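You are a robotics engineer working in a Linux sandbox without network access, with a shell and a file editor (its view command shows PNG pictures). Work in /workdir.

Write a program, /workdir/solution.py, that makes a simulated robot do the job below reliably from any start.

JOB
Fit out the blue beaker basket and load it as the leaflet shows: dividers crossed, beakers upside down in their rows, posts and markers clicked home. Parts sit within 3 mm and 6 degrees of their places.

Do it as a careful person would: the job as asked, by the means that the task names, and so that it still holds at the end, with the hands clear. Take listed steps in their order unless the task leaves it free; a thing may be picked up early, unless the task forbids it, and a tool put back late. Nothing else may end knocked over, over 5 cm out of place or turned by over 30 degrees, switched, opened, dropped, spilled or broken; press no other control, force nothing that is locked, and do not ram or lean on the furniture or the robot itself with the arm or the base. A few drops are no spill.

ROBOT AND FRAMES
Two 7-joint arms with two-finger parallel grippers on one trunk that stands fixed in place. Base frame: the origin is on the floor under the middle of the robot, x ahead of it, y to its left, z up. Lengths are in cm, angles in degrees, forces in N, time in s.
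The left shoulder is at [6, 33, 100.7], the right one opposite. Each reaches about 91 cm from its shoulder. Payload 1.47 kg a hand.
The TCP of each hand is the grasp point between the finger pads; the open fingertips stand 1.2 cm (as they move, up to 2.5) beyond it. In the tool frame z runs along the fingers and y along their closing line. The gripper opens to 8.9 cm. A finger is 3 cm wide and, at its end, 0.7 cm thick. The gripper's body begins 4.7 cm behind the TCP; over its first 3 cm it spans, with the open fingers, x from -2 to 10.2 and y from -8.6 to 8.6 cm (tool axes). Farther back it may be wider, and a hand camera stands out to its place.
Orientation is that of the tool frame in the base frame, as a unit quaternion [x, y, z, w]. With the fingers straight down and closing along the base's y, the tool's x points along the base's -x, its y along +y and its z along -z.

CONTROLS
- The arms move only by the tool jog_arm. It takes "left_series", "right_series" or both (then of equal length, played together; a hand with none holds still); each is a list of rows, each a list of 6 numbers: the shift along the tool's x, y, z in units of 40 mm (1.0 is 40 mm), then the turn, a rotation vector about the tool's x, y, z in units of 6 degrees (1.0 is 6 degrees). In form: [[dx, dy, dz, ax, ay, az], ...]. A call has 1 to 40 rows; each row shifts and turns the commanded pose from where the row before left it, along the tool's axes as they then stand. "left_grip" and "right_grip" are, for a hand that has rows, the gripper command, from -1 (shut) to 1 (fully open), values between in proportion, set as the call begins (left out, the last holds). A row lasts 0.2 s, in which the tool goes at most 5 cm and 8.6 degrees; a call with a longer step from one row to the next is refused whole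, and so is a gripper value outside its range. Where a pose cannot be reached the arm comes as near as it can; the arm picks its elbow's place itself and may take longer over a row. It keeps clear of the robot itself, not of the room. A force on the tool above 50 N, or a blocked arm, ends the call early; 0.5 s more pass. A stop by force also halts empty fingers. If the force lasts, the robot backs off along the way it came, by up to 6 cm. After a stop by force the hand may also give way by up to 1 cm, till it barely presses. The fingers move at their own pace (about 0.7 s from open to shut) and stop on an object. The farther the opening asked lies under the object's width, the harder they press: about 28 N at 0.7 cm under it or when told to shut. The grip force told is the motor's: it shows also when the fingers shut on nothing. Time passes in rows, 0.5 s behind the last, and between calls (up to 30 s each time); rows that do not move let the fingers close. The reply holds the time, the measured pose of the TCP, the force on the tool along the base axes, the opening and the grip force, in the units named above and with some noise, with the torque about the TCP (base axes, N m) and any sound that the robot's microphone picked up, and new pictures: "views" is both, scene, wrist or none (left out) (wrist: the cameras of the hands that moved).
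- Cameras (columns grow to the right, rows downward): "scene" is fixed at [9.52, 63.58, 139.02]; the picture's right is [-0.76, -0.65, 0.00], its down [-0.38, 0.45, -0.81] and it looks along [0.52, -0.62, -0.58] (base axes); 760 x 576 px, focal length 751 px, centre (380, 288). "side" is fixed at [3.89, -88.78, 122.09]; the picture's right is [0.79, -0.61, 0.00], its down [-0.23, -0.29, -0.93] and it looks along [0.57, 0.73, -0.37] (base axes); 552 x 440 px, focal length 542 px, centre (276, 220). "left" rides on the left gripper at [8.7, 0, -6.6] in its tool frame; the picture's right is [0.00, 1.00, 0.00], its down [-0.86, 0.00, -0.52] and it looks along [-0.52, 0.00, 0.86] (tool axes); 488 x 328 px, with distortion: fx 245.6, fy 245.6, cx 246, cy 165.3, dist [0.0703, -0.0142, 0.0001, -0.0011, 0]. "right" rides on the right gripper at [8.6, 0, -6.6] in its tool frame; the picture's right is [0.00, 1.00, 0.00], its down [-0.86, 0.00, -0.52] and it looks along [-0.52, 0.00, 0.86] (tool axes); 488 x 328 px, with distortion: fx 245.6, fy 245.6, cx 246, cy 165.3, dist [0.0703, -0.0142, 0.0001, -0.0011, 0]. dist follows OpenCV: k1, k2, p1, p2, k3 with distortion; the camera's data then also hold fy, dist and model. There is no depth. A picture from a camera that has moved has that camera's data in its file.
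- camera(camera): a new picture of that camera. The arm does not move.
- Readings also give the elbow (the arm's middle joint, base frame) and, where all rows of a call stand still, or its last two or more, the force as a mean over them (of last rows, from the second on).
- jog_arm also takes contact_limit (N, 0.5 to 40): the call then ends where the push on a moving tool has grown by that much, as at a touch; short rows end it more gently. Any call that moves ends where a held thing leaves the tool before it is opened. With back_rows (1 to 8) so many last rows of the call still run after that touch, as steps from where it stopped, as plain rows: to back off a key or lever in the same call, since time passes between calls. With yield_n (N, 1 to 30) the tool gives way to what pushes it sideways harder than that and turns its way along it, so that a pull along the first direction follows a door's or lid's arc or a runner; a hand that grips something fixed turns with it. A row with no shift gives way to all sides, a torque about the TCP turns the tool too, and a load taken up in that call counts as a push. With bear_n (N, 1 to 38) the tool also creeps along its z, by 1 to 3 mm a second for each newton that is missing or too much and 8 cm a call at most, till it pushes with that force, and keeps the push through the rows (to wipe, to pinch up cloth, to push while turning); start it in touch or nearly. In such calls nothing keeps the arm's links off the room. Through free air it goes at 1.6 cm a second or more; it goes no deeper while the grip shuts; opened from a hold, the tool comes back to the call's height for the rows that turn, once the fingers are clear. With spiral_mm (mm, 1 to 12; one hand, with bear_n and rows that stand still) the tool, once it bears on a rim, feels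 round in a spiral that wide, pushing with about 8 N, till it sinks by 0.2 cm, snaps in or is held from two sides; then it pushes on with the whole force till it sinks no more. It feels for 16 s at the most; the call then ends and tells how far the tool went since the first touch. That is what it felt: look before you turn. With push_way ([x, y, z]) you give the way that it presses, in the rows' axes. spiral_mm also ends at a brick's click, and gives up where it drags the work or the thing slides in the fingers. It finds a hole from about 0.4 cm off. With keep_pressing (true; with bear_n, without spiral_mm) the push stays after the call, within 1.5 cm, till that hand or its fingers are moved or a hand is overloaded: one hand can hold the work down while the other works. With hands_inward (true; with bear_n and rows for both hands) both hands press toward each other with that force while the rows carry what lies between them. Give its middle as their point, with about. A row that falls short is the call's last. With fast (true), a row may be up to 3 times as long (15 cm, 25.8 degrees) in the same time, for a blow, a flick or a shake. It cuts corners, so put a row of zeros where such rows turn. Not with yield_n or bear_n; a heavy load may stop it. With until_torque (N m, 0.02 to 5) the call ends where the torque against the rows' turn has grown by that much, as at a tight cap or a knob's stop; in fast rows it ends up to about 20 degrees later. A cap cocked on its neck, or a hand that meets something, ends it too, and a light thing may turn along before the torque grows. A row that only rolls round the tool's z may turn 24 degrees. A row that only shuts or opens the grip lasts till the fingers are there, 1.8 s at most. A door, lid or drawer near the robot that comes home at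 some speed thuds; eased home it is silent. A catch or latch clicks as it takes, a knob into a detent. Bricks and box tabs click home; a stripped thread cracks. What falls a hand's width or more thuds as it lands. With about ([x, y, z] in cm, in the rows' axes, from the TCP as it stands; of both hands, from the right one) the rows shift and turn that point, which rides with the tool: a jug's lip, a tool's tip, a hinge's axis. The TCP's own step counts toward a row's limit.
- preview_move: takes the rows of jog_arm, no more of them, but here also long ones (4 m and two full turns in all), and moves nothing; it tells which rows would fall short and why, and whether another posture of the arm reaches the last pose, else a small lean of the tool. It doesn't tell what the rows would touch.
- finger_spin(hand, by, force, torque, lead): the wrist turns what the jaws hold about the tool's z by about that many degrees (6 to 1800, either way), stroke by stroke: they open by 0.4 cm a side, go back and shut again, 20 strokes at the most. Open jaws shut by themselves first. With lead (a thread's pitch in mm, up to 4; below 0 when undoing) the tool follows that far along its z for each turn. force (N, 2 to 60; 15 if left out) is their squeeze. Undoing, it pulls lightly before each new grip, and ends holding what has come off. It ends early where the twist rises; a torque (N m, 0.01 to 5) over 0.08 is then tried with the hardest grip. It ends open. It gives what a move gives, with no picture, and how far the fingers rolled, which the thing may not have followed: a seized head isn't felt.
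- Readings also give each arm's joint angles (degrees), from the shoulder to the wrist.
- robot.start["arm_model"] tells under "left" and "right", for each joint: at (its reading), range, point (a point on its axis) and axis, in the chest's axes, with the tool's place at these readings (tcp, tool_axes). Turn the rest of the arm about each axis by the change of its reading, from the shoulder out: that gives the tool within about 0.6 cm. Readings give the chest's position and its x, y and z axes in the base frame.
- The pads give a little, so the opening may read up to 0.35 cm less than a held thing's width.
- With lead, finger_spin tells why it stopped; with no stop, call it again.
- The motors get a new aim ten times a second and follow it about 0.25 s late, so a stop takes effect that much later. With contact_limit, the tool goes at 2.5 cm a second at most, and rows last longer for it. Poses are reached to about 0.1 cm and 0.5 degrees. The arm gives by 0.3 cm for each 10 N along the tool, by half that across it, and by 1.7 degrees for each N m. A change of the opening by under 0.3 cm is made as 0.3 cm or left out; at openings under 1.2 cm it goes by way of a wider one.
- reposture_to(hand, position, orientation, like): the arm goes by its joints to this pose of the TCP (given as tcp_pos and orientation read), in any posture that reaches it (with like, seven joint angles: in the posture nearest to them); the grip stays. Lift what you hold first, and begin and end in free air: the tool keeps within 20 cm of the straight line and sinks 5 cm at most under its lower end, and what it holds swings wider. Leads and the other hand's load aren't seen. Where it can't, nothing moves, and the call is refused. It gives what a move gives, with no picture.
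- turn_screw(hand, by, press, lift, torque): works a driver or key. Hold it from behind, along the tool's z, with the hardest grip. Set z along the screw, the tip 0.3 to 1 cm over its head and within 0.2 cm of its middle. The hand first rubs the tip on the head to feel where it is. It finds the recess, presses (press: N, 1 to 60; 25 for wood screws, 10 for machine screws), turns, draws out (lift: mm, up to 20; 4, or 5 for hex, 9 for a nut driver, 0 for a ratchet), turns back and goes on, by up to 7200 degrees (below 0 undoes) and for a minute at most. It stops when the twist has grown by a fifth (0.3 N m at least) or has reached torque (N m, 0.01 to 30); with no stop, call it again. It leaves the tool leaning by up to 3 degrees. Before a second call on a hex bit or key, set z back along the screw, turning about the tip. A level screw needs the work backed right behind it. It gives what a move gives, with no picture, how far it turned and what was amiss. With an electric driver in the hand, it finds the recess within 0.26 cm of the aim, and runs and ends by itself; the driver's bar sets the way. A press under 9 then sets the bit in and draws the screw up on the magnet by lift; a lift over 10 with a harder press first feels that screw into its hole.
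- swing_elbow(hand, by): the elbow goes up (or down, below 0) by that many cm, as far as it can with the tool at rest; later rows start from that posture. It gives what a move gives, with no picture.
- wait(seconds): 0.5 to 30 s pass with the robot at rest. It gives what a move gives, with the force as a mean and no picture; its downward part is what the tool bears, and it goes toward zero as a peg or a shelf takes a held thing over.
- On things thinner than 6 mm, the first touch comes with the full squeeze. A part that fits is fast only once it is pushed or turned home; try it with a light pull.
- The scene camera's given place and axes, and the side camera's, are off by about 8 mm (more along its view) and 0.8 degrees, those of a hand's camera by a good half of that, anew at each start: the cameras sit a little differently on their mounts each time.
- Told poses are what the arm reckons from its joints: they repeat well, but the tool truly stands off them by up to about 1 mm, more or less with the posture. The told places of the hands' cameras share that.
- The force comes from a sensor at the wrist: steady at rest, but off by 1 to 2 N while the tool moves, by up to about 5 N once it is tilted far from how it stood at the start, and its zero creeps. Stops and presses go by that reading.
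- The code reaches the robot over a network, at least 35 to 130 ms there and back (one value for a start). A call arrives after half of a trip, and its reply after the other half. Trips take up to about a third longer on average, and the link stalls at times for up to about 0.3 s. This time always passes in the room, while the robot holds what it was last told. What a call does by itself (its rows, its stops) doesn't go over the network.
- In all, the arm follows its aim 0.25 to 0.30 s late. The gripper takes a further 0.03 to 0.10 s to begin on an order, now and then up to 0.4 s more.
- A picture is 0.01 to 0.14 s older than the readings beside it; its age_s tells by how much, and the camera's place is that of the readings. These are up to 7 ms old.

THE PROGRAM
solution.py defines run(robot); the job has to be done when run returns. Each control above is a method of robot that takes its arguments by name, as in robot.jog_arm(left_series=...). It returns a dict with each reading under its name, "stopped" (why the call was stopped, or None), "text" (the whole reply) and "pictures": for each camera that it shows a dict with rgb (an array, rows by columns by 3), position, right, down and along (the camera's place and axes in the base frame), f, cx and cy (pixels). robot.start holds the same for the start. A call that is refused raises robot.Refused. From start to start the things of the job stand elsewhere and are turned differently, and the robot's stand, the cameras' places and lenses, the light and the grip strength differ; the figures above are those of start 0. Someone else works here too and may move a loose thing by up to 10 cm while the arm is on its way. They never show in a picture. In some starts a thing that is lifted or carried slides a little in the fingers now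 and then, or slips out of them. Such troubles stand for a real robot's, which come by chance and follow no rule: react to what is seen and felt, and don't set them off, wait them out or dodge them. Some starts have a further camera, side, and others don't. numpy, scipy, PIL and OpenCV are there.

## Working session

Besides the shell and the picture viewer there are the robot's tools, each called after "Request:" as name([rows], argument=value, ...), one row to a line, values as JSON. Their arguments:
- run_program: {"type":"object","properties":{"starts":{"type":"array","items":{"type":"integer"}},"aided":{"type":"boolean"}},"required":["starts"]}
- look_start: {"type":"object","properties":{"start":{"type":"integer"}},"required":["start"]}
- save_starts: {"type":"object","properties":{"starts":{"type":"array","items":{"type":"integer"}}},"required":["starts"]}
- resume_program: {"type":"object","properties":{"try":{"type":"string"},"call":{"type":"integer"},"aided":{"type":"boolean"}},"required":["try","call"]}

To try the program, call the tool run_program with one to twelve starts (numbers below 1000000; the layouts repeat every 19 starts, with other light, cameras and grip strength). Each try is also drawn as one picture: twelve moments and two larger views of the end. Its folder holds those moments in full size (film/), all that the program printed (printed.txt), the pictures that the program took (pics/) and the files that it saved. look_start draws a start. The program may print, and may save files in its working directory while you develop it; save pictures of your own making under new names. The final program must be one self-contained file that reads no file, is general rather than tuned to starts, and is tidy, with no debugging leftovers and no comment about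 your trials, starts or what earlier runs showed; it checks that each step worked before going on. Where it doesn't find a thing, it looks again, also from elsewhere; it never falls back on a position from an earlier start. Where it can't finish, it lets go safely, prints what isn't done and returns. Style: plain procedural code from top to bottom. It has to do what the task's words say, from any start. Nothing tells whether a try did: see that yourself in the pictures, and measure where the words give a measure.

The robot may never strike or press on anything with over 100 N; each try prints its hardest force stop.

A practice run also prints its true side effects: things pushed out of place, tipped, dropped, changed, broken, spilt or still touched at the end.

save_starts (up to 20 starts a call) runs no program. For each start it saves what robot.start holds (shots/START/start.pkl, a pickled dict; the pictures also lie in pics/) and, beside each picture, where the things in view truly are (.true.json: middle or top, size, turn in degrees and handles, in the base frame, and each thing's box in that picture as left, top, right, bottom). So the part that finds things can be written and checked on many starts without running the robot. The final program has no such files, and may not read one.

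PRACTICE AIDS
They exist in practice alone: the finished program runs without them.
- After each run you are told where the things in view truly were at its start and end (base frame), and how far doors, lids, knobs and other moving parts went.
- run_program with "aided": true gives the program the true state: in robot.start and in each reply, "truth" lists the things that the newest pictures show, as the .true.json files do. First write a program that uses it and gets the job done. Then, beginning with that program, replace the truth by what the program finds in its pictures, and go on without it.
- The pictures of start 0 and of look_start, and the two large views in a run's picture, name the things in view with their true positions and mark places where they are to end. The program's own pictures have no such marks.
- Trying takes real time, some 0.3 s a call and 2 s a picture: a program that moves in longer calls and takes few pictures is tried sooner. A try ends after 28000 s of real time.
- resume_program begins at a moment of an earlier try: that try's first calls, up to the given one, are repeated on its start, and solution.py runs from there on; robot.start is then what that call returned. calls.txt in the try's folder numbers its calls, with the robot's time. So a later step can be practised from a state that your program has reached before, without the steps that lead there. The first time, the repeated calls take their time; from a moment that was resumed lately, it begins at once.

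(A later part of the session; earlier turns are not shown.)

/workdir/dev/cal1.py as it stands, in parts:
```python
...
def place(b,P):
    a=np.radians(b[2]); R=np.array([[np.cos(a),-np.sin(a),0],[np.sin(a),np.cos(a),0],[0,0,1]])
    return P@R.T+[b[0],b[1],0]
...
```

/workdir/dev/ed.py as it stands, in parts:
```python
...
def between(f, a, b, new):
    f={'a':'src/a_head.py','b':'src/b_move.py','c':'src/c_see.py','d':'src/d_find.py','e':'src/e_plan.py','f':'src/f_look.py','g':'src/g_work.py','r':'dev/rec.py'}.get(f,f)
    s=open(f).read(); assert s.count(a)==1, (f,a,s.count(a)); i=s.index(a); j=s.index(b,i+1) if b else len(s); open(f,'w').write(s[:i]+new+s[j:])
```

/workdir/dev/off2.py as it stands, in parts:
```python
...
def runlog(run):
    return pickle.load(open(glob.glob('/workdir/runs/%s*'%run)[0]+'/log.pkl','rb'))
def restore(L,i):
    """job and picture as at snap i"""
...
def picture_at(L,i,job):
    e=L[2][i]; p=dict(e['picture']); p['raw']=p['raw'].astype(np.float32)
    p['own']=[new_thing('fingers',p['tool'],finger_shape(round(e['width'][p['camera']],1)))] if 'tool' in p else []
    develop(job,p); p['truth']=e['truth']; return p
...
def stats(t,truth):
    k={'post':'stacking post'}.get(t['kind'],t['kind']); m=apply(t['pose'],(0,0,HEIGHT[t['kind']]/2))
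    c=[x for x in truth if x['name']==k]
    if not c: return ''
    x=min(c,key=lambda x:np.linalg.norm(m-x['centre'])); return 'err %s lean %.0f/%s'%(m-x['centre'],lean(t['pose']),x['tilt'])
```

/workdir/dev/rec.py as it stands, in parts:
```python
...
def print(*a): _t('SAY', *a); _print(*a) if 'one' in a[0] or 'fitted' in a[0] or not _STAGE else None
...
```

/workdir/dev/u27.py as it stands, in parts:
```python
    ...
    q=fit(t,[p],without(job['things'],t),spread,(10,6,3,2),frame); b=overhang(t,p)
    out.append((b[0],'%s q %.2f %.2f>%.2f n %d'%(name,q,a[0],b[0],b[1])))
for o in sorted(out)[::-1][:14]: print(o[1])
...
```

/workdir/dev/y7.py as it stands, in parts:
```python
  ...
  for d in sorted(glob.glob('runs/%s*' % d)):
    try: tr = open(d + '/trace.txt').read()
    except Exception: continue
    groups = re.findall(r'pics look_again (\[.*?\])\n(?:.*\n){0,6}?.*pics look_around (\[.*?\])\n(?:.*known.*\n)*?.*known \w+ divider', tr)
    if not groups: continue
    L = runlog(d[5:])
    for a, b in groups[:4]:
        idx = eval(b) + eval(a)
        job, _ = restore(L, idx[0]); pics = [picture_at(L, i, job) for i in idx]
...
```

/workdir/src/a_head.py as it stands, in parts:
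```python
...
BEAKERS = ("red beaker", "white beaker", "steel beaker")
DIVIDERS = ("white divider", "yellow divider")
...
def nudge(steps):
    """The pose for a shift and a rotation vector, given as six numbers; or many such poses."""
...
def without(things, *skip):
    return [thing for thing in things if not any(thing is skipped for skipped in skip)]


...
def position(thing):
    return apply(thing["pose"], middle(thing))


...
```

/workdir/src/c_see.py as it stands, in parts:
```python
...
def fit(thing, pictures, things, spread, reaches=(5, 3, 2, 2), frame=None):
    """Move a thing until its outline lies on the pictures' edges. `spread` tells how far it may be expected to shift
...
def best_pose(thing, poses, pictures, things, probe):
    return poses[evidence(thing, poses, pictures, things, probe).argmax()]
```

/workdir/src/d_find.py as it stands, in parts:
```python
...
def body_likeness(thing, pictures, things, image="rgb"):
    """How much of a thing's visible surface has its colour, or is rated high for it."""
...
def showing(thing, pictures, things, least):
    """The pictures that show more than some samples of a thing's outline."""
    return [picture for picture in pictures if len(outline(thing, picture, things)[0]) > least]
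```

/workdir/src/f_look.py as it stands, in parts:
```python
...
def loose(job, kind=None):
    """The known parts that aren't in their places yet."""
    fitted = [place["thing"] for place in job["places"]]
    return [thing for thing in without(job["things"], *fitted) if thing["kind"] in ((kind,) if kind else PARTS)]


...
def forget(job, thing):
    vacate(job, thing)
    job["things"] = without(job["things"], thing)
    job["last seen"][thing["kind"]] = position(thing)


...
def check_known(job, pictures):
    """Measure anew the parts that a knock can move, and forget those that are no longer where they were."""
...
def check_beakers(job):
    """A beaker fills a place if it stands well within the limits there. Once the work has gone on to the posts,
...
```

```bash
cd /workdir; cat src/c_see.py; sed -n 1,140p src/d_find.py
```

```text
# ---------------------------------------------------------------- pictures

# Pictures are balanced so that the table has this colour. A kind's colours are a box in the space of
# log(red / green), log(blue / green) and log(brightness).
TABLE_RGB = (150.0, 170.0, 155.0)
COLOURS = {
    "basket": ((-1.0, 0.25, 3.0), (-0.2, 0.9, 5.2)),
    "red beaker": ((0.42, -0.25, 3.3), (2.0, 0.15, 5.2)),
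    "white beaker": ((-0.06, -0.12, 4.8), (0.12, 0.03, 6.0)),
    "steel beaker": ((-0.2, -0.12, 3.7), (0.3, 0.25, 5.5)),
    "white divider": ((-0.05, -0.45, 4.25), (0.14, 0.03, 6.0)),
    "yellow divider": ((0.07, -2.2, 3.8), (0.24, -0.55, 5.4)),
    "post": ((-0.1, -0.1, 3.0), (0.08, 0.1, 4.3)),
    "orange marker": ((0.33, -1.2, 3.0), (0.75, -0.33, 5.3)),
    "green marker": ((-1.3, -0.8, 2.7), (-0.38, -0.26, 5.1)),
    "table": ((-0.22, -0.16, 4.3), (-0.09, -0.03, 5.6)),
    "fingers": ((-0.15, -0.15, 2.3), (0.15, 0.15, 4.1)),
    "leaflet": ((-0.05, -0.2, 4.8), (0.15, 0.02, 6.0)),
    "rack": ((-0.07, -0.03, 4.4), (0.0, 0.03, 5.3)),
    "holder": ((-0.07, -0.03, 4.4), (0.0, 0.03, 5.3)),
    "tray": ((0.1, -0.18, 3.4), (0.2, -0.08, 4.5)),
}
FINEST = 13.0
SCENERY = ("table", "wall", "blanket")


def told_pose(shot):
    pose = shift(*shot["position"])
    pose[:3, :3] = Rotation.from_matrix(np.array([shot["right"], shot["down"], shot["along"]]).T).as_matrix()
    return pose


def new_picture(job, camera, shot):
    picture = {"camera": camera, "raw": cv2.GaussianBlur(shot["rgb"].astype(np.float32), (0, 0), 0.6),
               "focal": np.array([shot["f"], shot.get("fy", shot["f"])]), "centre": np.array([shot["cx"], shot["cy"]]),
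               "dist": shot.get("dist", np.zeros(5)), "pose": told_pose(shot), "own": []}
    if camera in HANDS:
        picture["tool"] = tool(job, camera)
        picture["own"] = [new_thing("fingers", picture["tool"], finger_shape(round(opening(job, camera), 1)))]
    develop(job, picture)
    return picture


def develop(job, picture):
    """Apply what is known of a picture's camera: its colour balance and its place on the hand."""
    picture["rgb"] = picture["raw"] * np.float32(job["balance"].get(picture["camera"], 1.0))
    if "tool" in picture:
        picture["pose"] = picture["tool"] @ job["mount"][picture["camera"]]


def snap(job, camera):
    reply = note(job, job["robot"].camera(camera=camera))
    return new_picture(job, camera, reply["pictures"][camera])


def flatten(points):
    """Points in a camera's frame, projected onto the plane at distance 1."""
    return points[..., :2] / np.where(points[..., 2:] > 1, points[..., 2:], 1e-3)


def colours(picture, flat, image="rgb"):
    """The colours at some projected points; NaN outside the picture."""
    k1, k2, p1, p2, k3 = picture["dist"]
    x, y = np.clip(flat.reshape(-1, 2), -1.3, 1.3).T
    r = x * x + y * y
    swell = 1 + r * (k1 + r * (k2 + r * k3))
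    bent = np.c_[x * swell + 2 * p1 * x * y + p2 * (r + 2 * x * x), y * swell + p1 * (r + 2 * y * y) + 2 * p2 * x * y]
    pixels = np.zeros((len(x) // 1000 + 1, 1000, 2), np.float32)
    pixels.reshape(-1, 2)[:len(x)] = bent * picture["focal"] + picture["centre"]
    found = cv2.remap(picture[image], pixels, None, cv2.INTER_LINEAR, borderValue=(np.nan,) * 3)
    return found.reshape(-1, 3)[:len(x)].reshape(flat.shape[:-1] + (3,))


def colours_at(picture, points, image="rgb"):
    return colours(picture, flatten(apply(inverse(picture["pose"]), points)), image)


def tint(rgb):
    red, green, blue = np.moveaxis(np.log(rgb + 10), -1, 0)
    return np.stack([red - green, blue - green, np.log(rgb.mean(-1) + 10)], -1)


def likeness(kind, rgb):
    """From 0 to 1, how well some colours suit a kind of thing."""
    low, high = COLOURS[kind]
    tints = tint(rgb)
    excess = np.maximum(np.maximum(low - tints, tints - high), 0) / (0.07, 0.07, 0.2)
    return np.nan_to_num(1 / (1 + (excess ** 2).sum(-1)))


def contrast(first, second):
    """From 0 to 1, how clearly two colours differ; a change of hue counts for more than a shadow."""
    step = (((tint(first) - tint(second)) * (2.0, 2.0, 1.0)) ** 2).sum(-1)
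    return np.nan_to_num(step / (step + 0.04))


def hidden(points, picture, things, owners=None):
    """Which points are covered by the camera's own fingers or by things. A solid doesn't cover what it owns."""
    covered = np.zeros(len(points), bool)
    eye = picture["pose"][:3, 3]
    for thing in things + picture["own"]:
        if thing["kind"] in SCENERY:
            continue
        margin = 0.15 if any(thing is own for own in picture["own"]) else 0.08
        to_local = inverse(thing["pose"])
        local, local_eye = apply(to_local, points), apply(to_local, eye)
        sight = unit(local - local_eye)
        for part in thing["shape"]:
            to_centre = (part["low"] + part["high"]) / 2 - local_eye
            radius = np.linalg.norm(part["high"] - part["low"]) / 2 + margin
            near = ~covered & (to_centre @ to_centre - (sight @ to_centre) ** 2 < radius ** 2)
            near = np.flatnonzero(near if owners is None else near & (owners != id(part)))
            if len(near):
                at_point = local[near] @ part["planes"][:, :3].T + part["planes"][:, 3] - margin
                at_eye = part["planes"][:, :3] @ local_eye + part["planes"][:, 3] - margin
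                crossing = at_point / (at_point - at_eye + 1e-12)
                enters = np.where(at_point > 0, np.where(at_eye > 0, np.inf, crossing), 0).max(1)
                leaves = np.where((at_point <= 0) & (at_eye > 0), crossing, 1).min(1)
                covered[near] = enters < leaves
    return covered


def silhouettes(edges, eyes):
    """Which edge samples lie on a solid's outline from which eye, and the outward normal there."""
    point, _, first, second = np.moveaxis(edges, 1, 0)
    facing_first = eyes @ first.T - (point * first).sum(1)
    facing_second = eyes @ second.T - (point * second).sum(1)
    eye, sample = np.nonzero(facing_first * facing_second < 0)
    outward = (np.abs(facing_second[eye, sample, None]) * first[sample]
               + np.abs(facing_first[eye, sample, None]) * second[sample])
    return eye, sample, unit(outward)


def outline(thing, picture, things):
    """The visible samples of a thing's outline: points, tangents and outward normals, in the base frame."""
    edges = np.concatenate([part["edges"] for part in thing["shape"]])
    owners = np.concatenate([np.full(len(part["edges"]), id(part)) for part in thing["shape"]])
    _, sample, outward = silhouettes(edges, apply(inverse(thing["pose"]), picture["pose"][:3, 3])[None])
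    points = apply(thing["pose"], edges[sample, 0])
    seen = np.isfinite(colours_at(picture, points)[:, 0])
    seen[seen] = ~hidden(points[seen], picture, without(things, thing))
    seen[seen] = ~hidden(points[seen], {**picture, "own": []}, [thing], owners[sample][seen])
    axes = thing["pose"][:3, :3].T
    return points[seen], edges[sample[seen], 1] @ axes, outward[seen] @ axes


def measure(thing, picture, things, reach):
    """Find the edge near each sample of a thing's outline. Gives the samples' points, their outward normals scaled
    to pixels per cm, how many pixels outward the edge lies, and how good an edge it is. Near things are read
    in coarser pixels, FINEST to a cm."""
    points, tangents, outward = outline(thing, picture, things)
    local = apply(inverse(picture["pose"]), points)
    flat, focal = flatten(local), np.minimum(picture["focal"][0], FINEST * local[:, 2])
    normal = (outward @ picture["pose"][:3, :3])[:, :2]
    scale = focal / (local[:, 2] * np.linalg.norm(normal, axis=1))
    along = flatten(local + 0.1 * tangents @ picture["pose"][:3, :3]) - flat
    steps = np.arange(-reach - 2, reach + 2.1, 0.5)
    line = flat[:, None] + (unit(normal) / focal[:, None])[:, None] * steps[:, None]
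    profile = np.mean([colours(picture, line + k * along[:, None]) for k in (-1, 0, 1)], 0)
    slope = np.nan_to_num(np.linalg.norm(profile[:, 4:] - profile[:, :-4], axis=2))
    before, peak, after = slope[:, 1:-3], slope[:, 2:-2], slope[:, 3:-1]
    inner, outer = profile[:, :-8], profile[:, 8:]
    steepest = (peak > before) & (peak >= after)
    good = steepest * likeness(thing["kind"], inner) * contrast(inner, outer) * peak / (peak + 5)
    offsets = steps[4:-4] + 0.25 * (after - before) / np.maximum(2 * peak - before - after, 1e-6)
    best = np.arange(len(points)), (good / (1 + (steps[4:-4] / reach) ** 2 * 3)).argmax(1)
    return points, outward * scale[:, None], np.clip(offsets[best], -reach, reach), good[best]


def solve(rows, offsets, weights, spread, drift, width):
    """A robust least-squares step for some parameters, each held to its first value by its spread."""
    free = spread > 0
    rows, stiffness = rows[:, free], 1 / spread[free] ** 2
    step = np.zeros(free.sum())
    for _ in range(6):
        trust = weights / (1 + ((offsets - rows @ step) / width) ** 2) ** 2
        step = np.linalg.solve((rows.T * trust) @ rows + np.diag(stiffness),
                               (rows.T * trust) @ offsets - stiffness * drift[free])
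    whole = np.zeros(len(spread))
    whole[free] = step
    return whole


def leverage(frame, points, normals):
    """How the outline's offsets change with a shift and a turn (in degrees) along a frame's axes."""
    normals = normals @ frame[:3, :3]
    return np.c_[normals, np.radians(np.cross(apply(inverse(frame), points), normals))]


def fit(thing, pictures, things, spread, reaches=(5, 3, 2, 2), frame=None):
    """Move a thing until its outline lies on the pictures' edges. `spread` tells how far it may be expected to shift
    and turn along the axes of `frame` (the base's axes at its middle, if left out). Gives the quality of the match."""
    frame = shift(*apply(thing["pose"], middle(thing))) if frame is None else frame
    first, drift = thing["pose"], np.zeros(6)
    for reach in reaches:
        points, normals, offsets, good = map(np.concatenate, zip(*[measure(thing, p, things, reach) for p in pictures]))
        drift += solve(leverage(frame, points, normals), offsets, good, np.array(spread, float), drift, 0.45 * reach)
        thing["pose"] = frame @ nudge(drift) @ inverse(frame) @ first
    return quality(thing, pictures, things)


def quality(thing, pictures, things):
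    """The share of a thing's visible outline that lies on a good edge."""
    _, _, offsets, good = map(np.concatenate, zip(*[measure(thing, p, things, 2) for p in pictures]))
    return float((np.minimum(good / 0.5, 1) / (1 + (offsets / 1.2) ** 4)).sum() / (len(good) + 8))


def evidence(thing, poses, pictures, things, probe):
    """For each of many poses, how well the pictures show the thing there: its colour `probe` cm inside
    the outline, and another colour as far outside."""
    edges = np.concatenate([part["edges"] for part in thing["shape"]])
    edges = edges[np.random.default_rng(0).permutation(len(edges))[:300]]
    total, views = np.zeros(len(poses)), np.zeros(len(poses))
    centres = poses[:, :3, :3] @ middle(thing) + poses[:, :3, 3]
    for picture in pictures:
        seen = np.isfinite(colours_at(picture, centres)[:, 0])
        seen[seen] = ~hidden(centres[seen], picture, things)
        seen = np.flatnonzero(seen)
        for chunk in np.array_split(seen, len(seen) // 3000 + 1) if len(seen) else ():
            local = inverse(picture["pose"]) @ poses[chunk]
            eye, sample, outward = silhouettes(edges, -np.einsum("nij,ni->nj", local[:, :3, :3], local[:, :3, 3]))
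            sparse = sample < len(edges) * 40 * len(chunk) / len(sample)
            eye, sample, outward = eye[sparse], sample[sparse], outward[sparse]
            sides = (np.einsum("nij,nj->ni", local[eye, :3, :3], edges[sample, 0] + k * outward) + local[eye, :3, 3]
                     for k in (-probe, probe))
            inner, outer = (colours(picture, flatten(side)) for side in sides)
            value = likeness(thing["kind"], inner) * contrast(inner, outer)
            counts = np.maximum(np.bincount(eye, None, len(chunk)), 1)
            total[chunk] += np.bincount(eye, value, len(chunk)) / counts
            views[chunk] += np.bincount(eye, np.isfinite(inner[:, 0]), len(chunk)) / counts
    return total / (views + 0.5)


def around(pose, half, step, turns=(0,), rises=(0,)):
    """Poses on a level grid about a pose, each turned about the vertical and raised in several ways."""
    line = np.arange(-round(half / step), round(half / step) + 1) * step
    shifts = np.array(list(itertools.product(line, line, rises)))
    poses = np.tile([turn("z", angle) @ pose for angle in turns], (len(shifts), 1, 1, 1))
    poses[:, :, :3, 3] = (pose[:3, 3] + shifts)[:, None]
    return poses.reshape(-1, 4, 4)


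def peaks(poses, scores, apart, count):
    """The best few of some poses, no two of them closer than `apart`."""
    scores, found = scores.copy(), []
    while len(found) < count and len(scores) and scores.max() > 0:
        found.append(poses[scores.argmax()])
        scores[np.linalg.norm(poses[:, :3, 3] - found[-1][:3, 3], axis=1) < apart] = 0
    return found


def best_pose(thing, poses, pictures, things, probe):
    return poses[evidence(thing, poses, pictures, things, probe).argmax()]


# ---------------------------------------------------------------- finding things

# How high above the table the parts wait, on their rack, tray or holder.
REST = {"divider": 0.6, "beaker": 0.4, "post": 0.6, "marker": 0.2}
STANDS = {"divider": "rack", "beaker": "tray", "post": "holder"}
VOXEL = 0.6
BASKET_BLOCK = new_thing("basket", None, [box((-WALL_OUT, WALL_OUT), (-WALL_OUT, WALL_OUT), (0, WALL_TOP))])


def rough_basket(pictures):
    """Where the basket stands, to about a centimetre, anywhere in front of the robot."""
    pose = best_pose(BASKET_BLOCK, around(shift(55, 0, 74), 30, 2.0, range(-20, 21, 10), (-3, 0, 3)), pictures, [], 1.5)
    return best_pose(BASKET_BLOCK, around(pose, 3, 0.75, range(-9, 10, 3), range(-3, 4)), pictures, [], 0.9)


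def basket_in(picture, guess):
    """The basket's pose as one picture alone shows it, and the quality of that match."""
    poses = around(guess, 3.0, 0.25, range(-4, 5, 2), (-1.5, -1, -0.5, 0, 0.5, 1, 1.5))
    scores = evidence(new_thing("basket", guess), poses, [picture], [], 0.2)
    tries = [new_thing("basket", pose) for pose in [guess] + peaks(poses, scores, 0.9, 6)]
    marks = [fit(basket, [picture], [], (1, 1, 1, 1, 1, 2), (4, 3, 2, 2)) for basket in tries]
    return tries[np.argmax(marks)]["pose"], max(marks)


def balance_colours(job, basket, pictures):
    """Scale each camera's colours so that the table in front of the basket has its usual colour."""
    strip = apply(basket, list(itertools.product((-19, -18, -17, -16), (-11, -10, -4, -2, 0, 2, 4, 10, 11), (0,))))
    for camera in {picture["camera"] for picture in pictures}:
        seen = np.concatenate([colours_at(p, strip, "raw") for p in pictures if p["camera"] == camera])
        if np.isfinite(seen[:, 0]).sum() > 8:
            job["balance"][camera] = TABLE_RGB / np.nanmedian(seen, 0)


def seat_camera(job, hand, pictures):
    """Find where a hand's camera sits by the open fingertips, which show at the same place in all its pictures.
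    Tells whether they show well enough for that."""
    pad = opening(job, hand) / 2
    ends = [box((-1.4, 1.5), (side * pad, side * (pad + thick)), zs, 0.15)
            for side in (-1, 1) for thick, zs in ((0.76, (-0.6, 0.98)), (0.88, (-2.2, -0.6)))]
    tips = new_thing("fingers", np.eye(4), ends)
    views = [{**picture, "pose": job["mount"][hand], "own": []} for picture in pictures]
    poses = around(np.eye(4), 1.4, 0.2, (0,), np.arange(-1.8, 1.9, 0.2))
    tries = [{**tips, "pose": pose} for pose in peaks(poses, evidence(tips, poses, views, [], 0.2), 0.7, 6)]
    marks = [fit(trial, views, [], (1, 1, 1, 0, 0, 0), (4, 3, 2, 2)) for trial in tries]
    if max(marks, default=0) < 0.55:
        return False
    job["mount"][hand] = inverse(tries[np.argmax(marks)]["pose"]) @ job["mount"][hand]
    return True


def calibrate(job, sightings):
    """From the basket as it appears in pictures from several sides, find its true pose, and how each hand
    camera is turned about the fingertips. Also tells the worst mismatch, in standard errors."""
    first = shift(*sightings[0][1][:3, 3]) @ turn("z", heading(sightings[0][1]))

    def mismatch(x):
        basket = first @ nudge(np.r_[x[:3], 0, 0, x[3]])
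        errors = [x[4:] / np.tile((0.03, 0.02, 0.03, 0.4, 0.4, 0.4), 2)]
        for picture, seen in sightings:
            step = nudge(x[4:].reshape(2, 6)[HANDS.index(picture["camera"])])
            corrected = picture["tool"] @ step @ inverse(picture["tool"]) @ seen
            errors.append(as_step(inverse(basket) @ corrected) / (0.06, 0.06, 0.06, 0.12, 0.12, 0.1))
        return np.concatenate(errors)

    x = least_squares(mismatch, np.zeros(16), loss="soft_l1", f_scale=2.0).x
    for hand, step in zip(HANDS, x[4:].reshape(2, 6)):
        job["mount"][hand] = nudge(step) @ job["mount"][hand]
    return first @ nudge(np.r_[x[:3], 0, 0, x[3]]), np.abs(mismatch(x)[12:]).max()


def find_scenery(basket, pictures):
    """The table, the wall behind it and the leaflet, each looked for where it belongs beside the basket."""
    level = shift(*basket["pose"][:3, 3])
    table = new_thing("table", level @ shift(-22, 44, 0))
    fit(table, pictures, [basket], (3, 3, 0, 0, 0, 2), (20, 12, 6, 3, 2))
    page = new_thing("leaflet", table["pose"] @ shift(25, -59.5, 0), LEAFLET_PAGE)
    page["pose"] = best_pose(page, around(page["pose"], 8, 1.0, (-6, -3, 0, 3, 6)), pictures, [], 0.9)
    fit(page, pictures, [basket], (2, 2, 0, 0, 0, 2), (8, 5, 3, 2))
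    return [table, new_thing("wall", table["pose"]), new_thing("leaflet", page["pose"])]


def on_table(job, step, rise):
    """Upright poses all over the table, at some height above it."""
    centre = job["table"]["pose"] @ shift(TABLE_DEPTH / 2, -TABLE_LENGTH / 2, rise)
    poses = around(centre, TABLE_LENGTH / 2, step)
    return poses[np.abs(apply(inverse(centre), poses[:, :3, 3])[:, 0]) < TABLE_DEPTH / 2]


def stand_under(parts):
    """The rack, tray or holder on which some parts wait in their rows."""
    feet = np.array([part["pose"][:3, 3] for part in parts])
    steps = (feet[:, None] - feet) @ (1, 1j, 0)
    yaw = np.degrees(np.angle((steps[np.abs(steps) < 10] ** 4).sum())) / 4
    return new_thing(STANDS[family(parts[0]["kind"])], shift(*feet.mean(0)) @ turn("z", yaw))


def body_likeness(thing, pictures, things, image="rgb"):
    """How much of a thing's visible surface has its colour, or is rated high for it."""
    points = apply(thing["pose"], body_points(thing, 200))
    others = without(things, thing)
    seen = np.concatenate([colours_at(p, points[~hidden(points, p, others)], image) for p in pictures])
    seen = seen[np.isfinite(seen[:, 0])]
    return float((likeness(thing["kind"], seen) if image == "rgb" else seen[:, 0]).sum() / (len(seen) + 5))


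def search_upright(job, kind, pictures, count, least, witnesses=0):
    """Look all over the table for parts of a kind that stand upright and aren't known yet. Up to `count` of them
    join the known things, if their mark is `least` or more and so many pictures, each by itself, bear them out."""
    step, turning = (0.8, 5.0) if kind in DIVIDERS else (1.0, 0.0) if kind in BEAKERS else (0.5, 0.0)
    model = new_thing(kind, None, SHAPES[kind][:1])
    poses = on_table(job, step, REST[family(kind)])
    solids = [thing for thing in job["things"] if thing["kind"] not in SCENERY + tuple(STANDS.values())]
    high = poses[:, :3, 3] + (0, 0, 0.8 * HEIGHT[kind])
    suits = np.array([likeness(kind, colours_at(picture, high)) for picture in pictures])
    poses = poses[(suits.max(0) > 0.7) & (gaps(poses[:, :3, 3] + (0, 0, 0.8), solids) > (2.0 if turning else 0.5))]
    if turning:
        poses = (poses[:, None] @ [turn("z", angle) for angle in np.arange(0, 180, turning)]).reshape(-1, 4, 4)
        for reach in (-10, 10):
            high = (poses @ (reach, 0, 0.8 * HEIGHT[kind], 1))[:, :3]
            poses = poses[np.max([likeness(kind, colours_at(picture, high)) for picture in pictures], 0) > 0.7]
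    scores = evidence(model, poses, pictures, job["things"], 0.75 * step)
    tries = []
    for pose in peaks(poses, scores, 2.0, 2 * count + 4):
        near = around(pose, step, step / 3, np.unique((-0.4 * turning, 0, 0.4 * turning)))
        thing = {**model, "pose": best_pose(model, near, pictures, job["things"], 0.3)}
        match = fit(thing, pictures, job["things"], (1, 1, 0.3 if kind in MARKERS else 0.05, 0, 0, turning))
        if sum(quality(thing, [picture], job["things"]) > 0.5 for picture in pictures) >= witnesses:
            tries.append((match * body_likeness(thing, pictures, job["things"]), thing))
    found = []
    for mark, thing in sorted(tries, key=lambda pair: -pair[0]):
        inside = apply(thing["pose"], skin(thing["shape"]) * (0.9, 0.5, 0.8) + (0, 0, 0.8))
        if len(found) < count and mark > least and gaps(inside, solids + found).min() > (1.0 if turning else 0.0):
            found.append(new_thing(kind, thing["pose"]))
    job["things"] += found
    return found


def rate_pixels(job, kind, picture):
```

```bash
cd /workdir; cat dev/off2.py; cat dev/mk.sh dev/res.sh dev/graft.py dev/stop.py dev/tq.sh dev/ed.py; ls runs | tail -20
```

```text
exec(open('dev/off.py').read())
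def runlog(run):
    return pickle.load(open(glob.glob('/workdir/runs/%s*'%run)[0]+'/log.pkl','rb'))
def restore(L,i):
    """job and picture as at snap i"""
    s,l,sn=L; e=sn[i]
    job={'readings':dict(s),'held':{h:None for h in HANDS},'balance':e['balance'],'mount':e['mount'],'heard':'','places':places(),'failed':{h:[] for h in HANDS},'stances':{},'last seen':{},'chance':np.random.default_rng(0)}
    for n,k,r in l[:e['n']]: job['readings'].update(r)
    job['shoulder']={h:np.array(s["chest position"]) + s["arm_model"][h]["point"][1] for h in HANDS}
    job['aim']={h:tool(job,h) for h in HANDS}
    job['things']=[]
    for kind,pose,held,placed,*views in e['things']:
        t=new_thing(kind,pose); job['things'].append(t)
        if views and views[0] is not None: t['fallen']=True
        if kind=='basket': job['basket']=t; job['level']=pose[2,3]; job['centre']=pose[:3,3]
        if kind=='table': job['table']=t
        if placed: min([p for p in job['places'] if p['kind']==kind],key=lambda p:np.linalg.norm(goal_of(job,p)[:3,3]-pose[:3,3]))['thing']=t
        if held:
            h=min(HANDS,key=lambda h:np.linalg.norm(tool(job,h)[:3,3]-pose[:3,3])); job['held'][h]=t; t['in hand']=inverse(tool(job,h))@pose
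    return job,picture_at(L,i,job)
def picture_at(L,i,job):
    e=L[2][i]; p=dict(e['picture']); p['raw']=p['raw'].astype(np.float32)
    p['own']=[new_thing('fingers',p['tool'],finger_shape(round(e['width'][p['camera']],1)))] if 'tool' in p else []
    develop(job,p); p['truth']=e['truth']; return p
def at_call(L,n): return next(i for i,e in enumerate(L[2]) if e['n']>=n)
def stats(t,truth):
    k={'post':'stacking post'}.get(t['kind'],t['kind']); m=apply(t['pose'],(0,0,HEIGHT[t['kind']]/2))
    c=[x for x in truth if x['name']==k]
    if not c: return ''
    x=min(c,key=lambda x:np.linalg.norm(m-x['centre'])); return 'err %s lean %.0f/%s'%(m-x['centre'],lean(t['pose']),x['tilt'])
#!/bin/bash
# mk.sh [stage dict] [most dict] [seed] [limit] [resume (run, call)]
cd /workdir; cat src/*.py dev/rec.py > solution.py
echo "_STAGE = ${1:-dict()}; _MOST = ${2:-dict()}; _SEED = ${3:-0}; _LIMIT = ${4:-2300}; _RESUME = ${5:-None}" >> solution.py
python -c "import ast;ast.parse(open('solution.py').read())" && python -m pyflakes solution.py 2>/dev/null; wc -l solution.py
#!/bin/bash
# res.sh run call until
cd /workdir; dev/mk.sh "${4:-dict()}" "${5:-dict()}" ${6:-0} 2300 "('$1',$2)"; cat dev/stop.py >> solution.py; echo "_UNTIL=('$3',)" >> solution.py

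def survey(job):
    job.update(_pickle.loads(_S['old'][1][min(_S['old'][1])]))
    for t in job['things']: t['shape'] = SHAPES[t['kind']]
    job['readings'].update({k: v for k, v in job['robot']._r.start.items() if k != 'pictures'})
    job['aim'] = {hand: tool(job, hand) for hand in HANDS}
    recover(job, max(loose(job, 'white divider'), key=lambda t: t['pose'][0, 3]), job['places'][0])
    return True

_plain_work = work_on
def work_on(job, place):
    if family(place['kind']) in _UNTIL: raise TimeoutError
    return _plain_work(job, place)
#!/bin/bash
/workdir/dev/tr.sh "$@" | sed 's/! preview_move.*hand would fall short.*(row [0-9]*: /PV /; s/; short by.*//' | awk '{k=$3 $4 $5 $6 $7 $8 $9; if($3=="PV" && k==p) next; p=k; print}' | grep -v " known \|  *pics\? " | cut -c1-170
def sub(f, a, b, n=1):
    f={'a':'src/a_head.py','b':'src/b_move.py','c':'src/c_see.py','d':'src/d_find.py','e':'src/e_plan.py','f':'src/f_look.py','g':'src/g_work.py','r':'dev/rec.py'}.get(f,f)
    s=open(f).read(); assert s.count(a)==n, (f, a, s.count(a)); open(f,'w').write(s.replace(a,b))
def between(f, a, b, new):
    f={'a':'src/a_head.py','b':'src/b_move.py','c':'src/c_see.py','d':'src/d_find.py','e':'src/e_plan.py','f':'src/f_look.py','g':'src/g_work.py','r':'dev/rec.py'}.get(f,f)
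    s=open(f).read(); assert s.count(a)==1, (f,a,s.count(a)); i=s.index(a); j=s.index(b,i+1) if b else len(s); open(f,'w').write(s[:i]+new+s[j:])
034_start157
034_start158
034_start159
034_start160
034_start161
034_start162
035_start163
035_start164
035_start165
035_start166
035_start167
035_start168
035_start169
035_start170
035_start171
035_start172
035_start173
035_start174
036_start170
037_start170
```

```bash
cd /workdir; cat > dev/y8.py <<'EOF'
exec(open('dev/off2.py').read())
import re
for d in sys.argv[1:]:
  for d in sorted(glob.glob('runs/%s*' % d)):
    try: tr = open(d + '/trace.txt').read()
    except Exception: continue
    groups = re.findall(r'pics look_again (\[.*?\])\n(?:.*\n){0,6}?.*pics look_around (\[.*?\])\n(?:.*known.*\n)*?.*known \w+ divider', tr)
    if not groups: continue
    L = runlog(d[5:])
    for a, b in groups[:4]:
        idx = eval(b) + eval(a)
        job, _ = restore(L, idx[0]); pics = [picture_at(L, i, job) for i in idx]
        truth = sum([p['truth'] or [] for p in pics], [])
        for thing in [t for t in loose(job) if t['kind'] in DIVIDERS]:
            others = without(job['things'], thing)
            if len(showing(thing, pics, others, 12)) < 2: continue
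            slid = thing["pose"] @ nudge([(x, 0, 0, 0, 0, 0) for x in np.arange(-8, 8.1, 0.25)])
            tries = [dict(thing), {**thing, 'pose': best_pose(thing, slid, pics, others, 0.3)}]
            spread = (0.4, 0.4, 0.03, 0, 0, 1.0) if "fallen" not in thing else (0.3, 0.3, 0.2, 2, 2, 2)
            q = [fit(t, pics, others, spread, (6, 4, 2, 2)) for t in tries]
            bl = [body_likeness(t, pics, others) for t in tries]
            dist = np.linalg.norm(position(tries[0]) - position(tries[1]))
            if dist > 0.15:
                print(d[5:], idx[0], thing['kind'][0], 'F' if 'fallen' in thing else ' ', 'slide %.1f' % dist, ' q %.2f %.2f' % tuple(q), 'b %.2f %.2f' % tuple(bl), 'm %.2f %.2f' % (q[0]*bl[0], q[1]*bl[1]), '|', re.sub(' +', ' ', stats(tries[0], truth)[4:].split(' lean')[0]), re.sub(' +', ' ', stats(tries[1], truth)[4:].split(' lean')[0]), flush=True)
EOF
cat dev/off.py | head -20; time python dev/y8.py 037 036 034 03[0-3] 02
```

```text
import sys,glob,pickle,time,os
os.chdir('/workdir')
for f in sorted(x[:-3] for x in os.listdir('src') if x.endswith('.py')): exec(compile(open(f'src/{f}.py').read(),f'src/{f}.py','exec'))
np.set_printoptions(suppress=True,linewidth=200,precision=2)
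RUNS=sorted(glob.glob('runs/00[56]_*'))
def load(d):
    s,l=pickle.load(open(d+'/log.pkl','rb'))
    job={'readings':dict(s),'things':[],'held':{h:None for h in HANDS},'balance':{},'heard':'','start':s}
    job['mount']={h:inverse(tool(job,h))@told_pose(s['pictures'][h]) for h in HANDS}
    job['shoulder']={h:np.array(s["chest position"]) + s["arm_model"][h]["point"][1] for h in HANDS}
    job['first']=[new_picture(job,c,p) for c,p in s['pictures'].items()]
    pics=[]
    for n,k,r in l:
        job['readings'].update(r)
        for c,p in (r.get('pictures') or {}).items():
            pics.append(new_picture(job,c,p)); pics[-1]['truth']=r.get('truth')
    return job,pics,s['truth']
def true_things(truth):
    out=[]
    for t in truth:
037_start170 4 w   slide 7.9  q 0.83 0.58 b 0.87 0.85 m 0.72 0.49 | [ 0.05 -0.1 0.08] [ 0.85 -7.92 0.07]
037_start170 14 y   slide 4.3  q 0.62 0.88 b 0.95 0.99 m 0.59 0.88 | [ 0.49 -4.22 0.09] [0.04 0.06 0.09]
037_start170 25 y   slide 3.8  q 0.61 0.90 b 0.94 0.99 m 0.57 0.90 | [ 0.37 -3.75 0.12] [-0.01 -0.01 0.12]
037_start170 25 y   slide 1.4  q 0.85 0.74 b 0.96 0.96 m 0.82 0.71 | [-0.05 0.01 0.13] [ 0.09 -1.42 0.12]
037_start170 25 w   slide 2.9  q 0.77 0.65 b 0.92 0.91 m 0.71 0.60 | [ 0.02 -0.08 0.09] [ 0.32 -3. 0.09]
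037_start170 36 y   slide 3.1  q 0.65 0.88 b 0.96 0.99 m 0.63 0.87 | [ 0.23 -3.15 0.13] [-0.05 -0.07 0.14]
020_start107 16 w   slide 1.5  q 0.44 0.83 b 0.72 0.71 m 0.31 0.59 | [ 0.49 -1.4 0.13] [0.11 0.03 0.17]
020_start111 232 y F slide 4.6  q 0.78 0.21 b 0.69 0.52 m 0.53 0.11 | [-0.09 -0.14 0.25] [0.53 4.42 0.37]
020_start111 245 y F slide 4.3  q 0.80 0.21 b 0.82 0.62 m 0.66 0.13 | [-0.12 -0.04 0.32] [0.36 4.25 0.33]
028_start116 16 y   slide 7.9  q 0.22 0.56 b 0.62 0.67 m 0.14 0.38 | [ 0.05 -0.22 -0.03] [ 0.01 -8.16 -0.02]
029_start126 19 y   slide 5.4  q 0.75 0.57 b 0.91 0.86 m 0.69 0.49 | [ 0.16 -0.01 0.16] [ 1.72 -5.2 0.16]
029_start130 22 y   slide 3.9  q 0.91 0.47 b 0.98 0.91 m 0.89 0.42 | [ 0.06 -0.02 0.02] [-1.09 -3.8 -0. ]
029_start132 16 w   slide 0.2  q 0.60 0.80 b 0.87 0.93 m 0.53 0.74 | [ 0.11 -0.01 -0.04] [-0. -0.19 -0.04]
real	0m20.062s
user	0m19.525s
sys	0m0.538s
```

```bash
cd /workdir; python - <<'EOF'
exec(open('dev/ed.py').read())
between('f', 'def check_known(job, pictures):', 'def check_beakers(job):', '''def check_known(job, pictures):
    """Measure anew the parts that a knock can move, and forget those that are no longer where they were.
    A divider's long edges don't tell whether it has slid along them, so that is tried too."""
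    movable = loose(job) + [place["thing"] for place in job["places"] if place["thing"] and place["kind"] in BEAKERS]
    for thing in movable:
        others, tries = without(job["things"], thing), [dict(thing)]
        if len(showing(thing, pictures, others, 12)) > 1:
            if thing["kind"] in DIVIDERS:
                slid = thing["pose"] @ nudge([(x, 0, 0, 0, 0, 0) for x in np.arange(-8, 8.1, 0.25)])
                tries.append({**thing, "pose": best_pose(thing, slid, pictures, others, 0.3)})
            spread = (0.4, 0.4, 0.03, 0, 0, 1.0) if "fallen" not in thing else (0.3, 0.3, 0.2, 2, 2, 2)
            marks = [fit(trial, pictures, others, spread, (6, 4, 2, 2)) * body_likeness(trial, pictures, others) - doubt
                     for trial, doubt in zip(tries, (0, 0.15))]
            if max(marks) < 0.3:
                forget(job, thing)
            else:
                thing["pose"] = tries[np.argmax(marks)]["pose"]


''')
EOF
awk 'length>120' src/*.py; python dev/y7.py 037 034 02 2>&1 | cut -c1-260
```

```text
037_start170 4 y [-0.16 0. 0.06]>[ 0.03 -0.04 0.09] | y [-0.23 -0.04 0.08]>[-0.01 -0.03 0.1 ] | w [-0.11 -0.05 0.07]>[ 0.05 -0.1 0.08]
037_start170 14 y [ 0.53 -4.64 0.09]>[0.04 0.06 0.09] | y [-0.01 -0.03 0.1 ]>[-0.03 0.01 0.11] | w [ 0.05 -0.1 0.08]>[ 0.07 -0.16 0.08]
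037_start170 25 y [ 0.49 -4.21 0.09]>[-0.01 -0.01 0.12] | y [-0.03 0.01 0.11]>[-0.05 0.01 0.13] | w [ 0.07 -0.16 0.08]>[ 0.02 -0.08 0.09]
037_start170 36 y [ 0.37 -3.85 0.12]>[-0.05 -0.07 0.14] | y [-0.05 0.01 0.13]>[-0.05 -0.02 0.15] | w [ 0.02 -0.08 0.09]>[ 0. -0.19 0.08]
034_start156 16 y [0.05 0.06 0.07]>[0.03 0.05 0.06] | y [0.06 0.05 0.06]>[0.06 0.04 0.07] | w [0.05 0.02 0.08]>[0.05 0.05 0.1 ]
020_start105 16 y [-0.07 -0.01 0.03]>[-0.04 -0.02 0.07] | y [ 0.02 -0. 0.02]>[ 0.05 -0.05 0.05] | w [-0.02 -0.06 0.03]>[-0.01 -0.1 0.08]
020_start105 149 y [ 0.02 -0.06 0.13]>[-0.02 0.08 0.12]
020_start105 160 y [-0.02 0.08 0.12]>[-0.09 0.02 0.23]
020_start105 172 y [-0.09 0.02 0.23]>[-0.09 0.06 0.26]
020_start106 20 y [-0.01 -0.08 0.09]>[-0.07 -0.06 0.11] | y [ 0. -0.07 -0. ]>[-0.04 -0.08 0. ] | w [ 0.01 -0.1 0.07]>[-0.08 -0.19 0.08]
020_start107 16 y [0.08 0.03 0.12]>[0.02 0.06 0.15] | y [0.04 0.08 0.15]>[-0.01 0.14 0.16] | w [ 0.51 -1.29 0.13]>[0.11 0.03 0.17]
020_start107 44 y [0.22 0.16 0.16]>[0.1 0.02 0.2 ] | y [0.3 0.04 0.16]>[0.07 0. 0.19]
020_start109 16 y [-0. 0.01 -0. ]>[ 0. 0.06 -0.02] | y [ 0.04 -0.04 0.02]>[0.01 0.11 0.01] | w [-0.05 -0.02 0.01]>[-0.04 0. 0. ]
020_start109 27 y [-0.1 0.06 -0.02]>[ 0.03 -0.02 -0.01] | y [-0.09 0.11 0.01]>[ 0.01 -0.09 0.03]
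020_start109 38 y [ 0.03 -0.02 -0.01]>[-0.04 -0.02 -0.03] | y [ 0.01 -0.09 0.03]>[-0.07 -0. 0.04]
020_start109 48 y [-0.04 -0.02 -0.03]>[-0.03 -0.03 -0.04] | y [-0.07 -0. 0.04]>[-0.03 -0.03 0.04]
020_start111 16 y [ 0.08 -0.1 0.07]>[ 0.12 -0.21 0.06] | y [ 0.12 -0.06 0.15]>[0.12 0.04 0.15] | w [0.02 0.02 0.17]>[ 0.06 -0.15 0.16]
020_start111 210 y [ 0.02 -0.07 0.16]>[-0.1 -0.23 0.14]
020_start111 232 y [-0.06 -0.03 0.28]>[-0.09 -0.14 0.25]
020_start111 245 y [-0.08 0.03 0.33]>[-0.12 -0.04 0.32]
026_start109 5 w [-0.17 0.07 0.19]>[-0.08 -0.02 0.16]
026_start109 21 w [-0.09 -0.01 0.06]>[-0.06 -0.01 0.09]
026_start109 35 w [-0.06 -0.01 0.09]>[-0.09 0.04 0.05]
026_start109 49 w [-0.09 0.04 0.05]>[0.02 0.03 0.2 ]
027_start109 5 w [-0.17 0.07 0.19]>[ 0.03 -0.06 0.22]
027_start109 30 w [-0.07 -0.07 0.03]>[0. 0.03 0.19]
027_start109 43 w [0. 0.03 0.18]>[-0.11 -0.09 -0.02]
027_start109 55 w [-0.11 -0.09 -0.03]>[ 0.01 -0.08 0.12]
028_start116 16 y [0.06 0. 0. ]>[ 0.11 -0.06 0.01] | y [-0.03 -0. -0.02]>gone | w [0.04 0.05 0.03]>[ 0.1 -0.17 0.02]
028_start116 64 y [ 0.2 -0.16 0.01]>[ 0.15 -0.04 0.02]
028_start117 16 y [-0.06 0.01 0.07]>[-0. -0.02 0.07] | y [-0.05 -0.02 0.04]>[ 0.02 -0.05 0.05] | w [-0.11 -0. 0.07]>[-0.05 -0.03 0.09]
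029_start124 19 y [ 0.38 -0.04 0.13]>[-0.01 -0.01 0.15] | y [0.36 0.03 0.11]>[-0.03 -0.05 0.12]
029_start125 29 y [ 0.14 -0.03 0.08]>[-0.06 -0.06 0.06]
029_start126 19 y [0.05 0.13 0.12]>[0.11 0.1 0.13] | y [0.09 0.14 0.16]>[ 0.16 -0.01 0.16]
029_start126 31 y [0.11 0.1 0.13]>[0.18 0.12 0.18] | y [ 0.16 -0.01 0.16]>[0.28 0.11 0.17]
029_start127 22 y [-0.07 0.13 0.04]>[0.02 0.04 0.02]
029_start130 22 y [ 0.33 -0.04 -0. ]>[ 0.06 -0.02 0.02]
029_start131 25 y [0.39 0.01 0.05]>[-0.02 -0.09 0.06] | y [0.4 0.03 0.08]>[ 0.01 -0.05 0.08]
029_start132 16 y [-0.11 -0.1 0.02]>[-0.06 -0.08 0.03] | y [-0.09 -0.1 0.03]>[-0.04 -0.03 0.06] | w [ 0.06 -0.02 -0.04]>[-0. -0.19 -0.04]
029_start133 16 y [-0.02 -0.03 -0.03]>[-0.05 -0.09 -0.01] | y [-0.01 -0.01 -0.03]>[-0.05 -0.09 -0.01] | w [-0.01 -0.03 -0.02]>[-0.02 -0.12 0.01]
```

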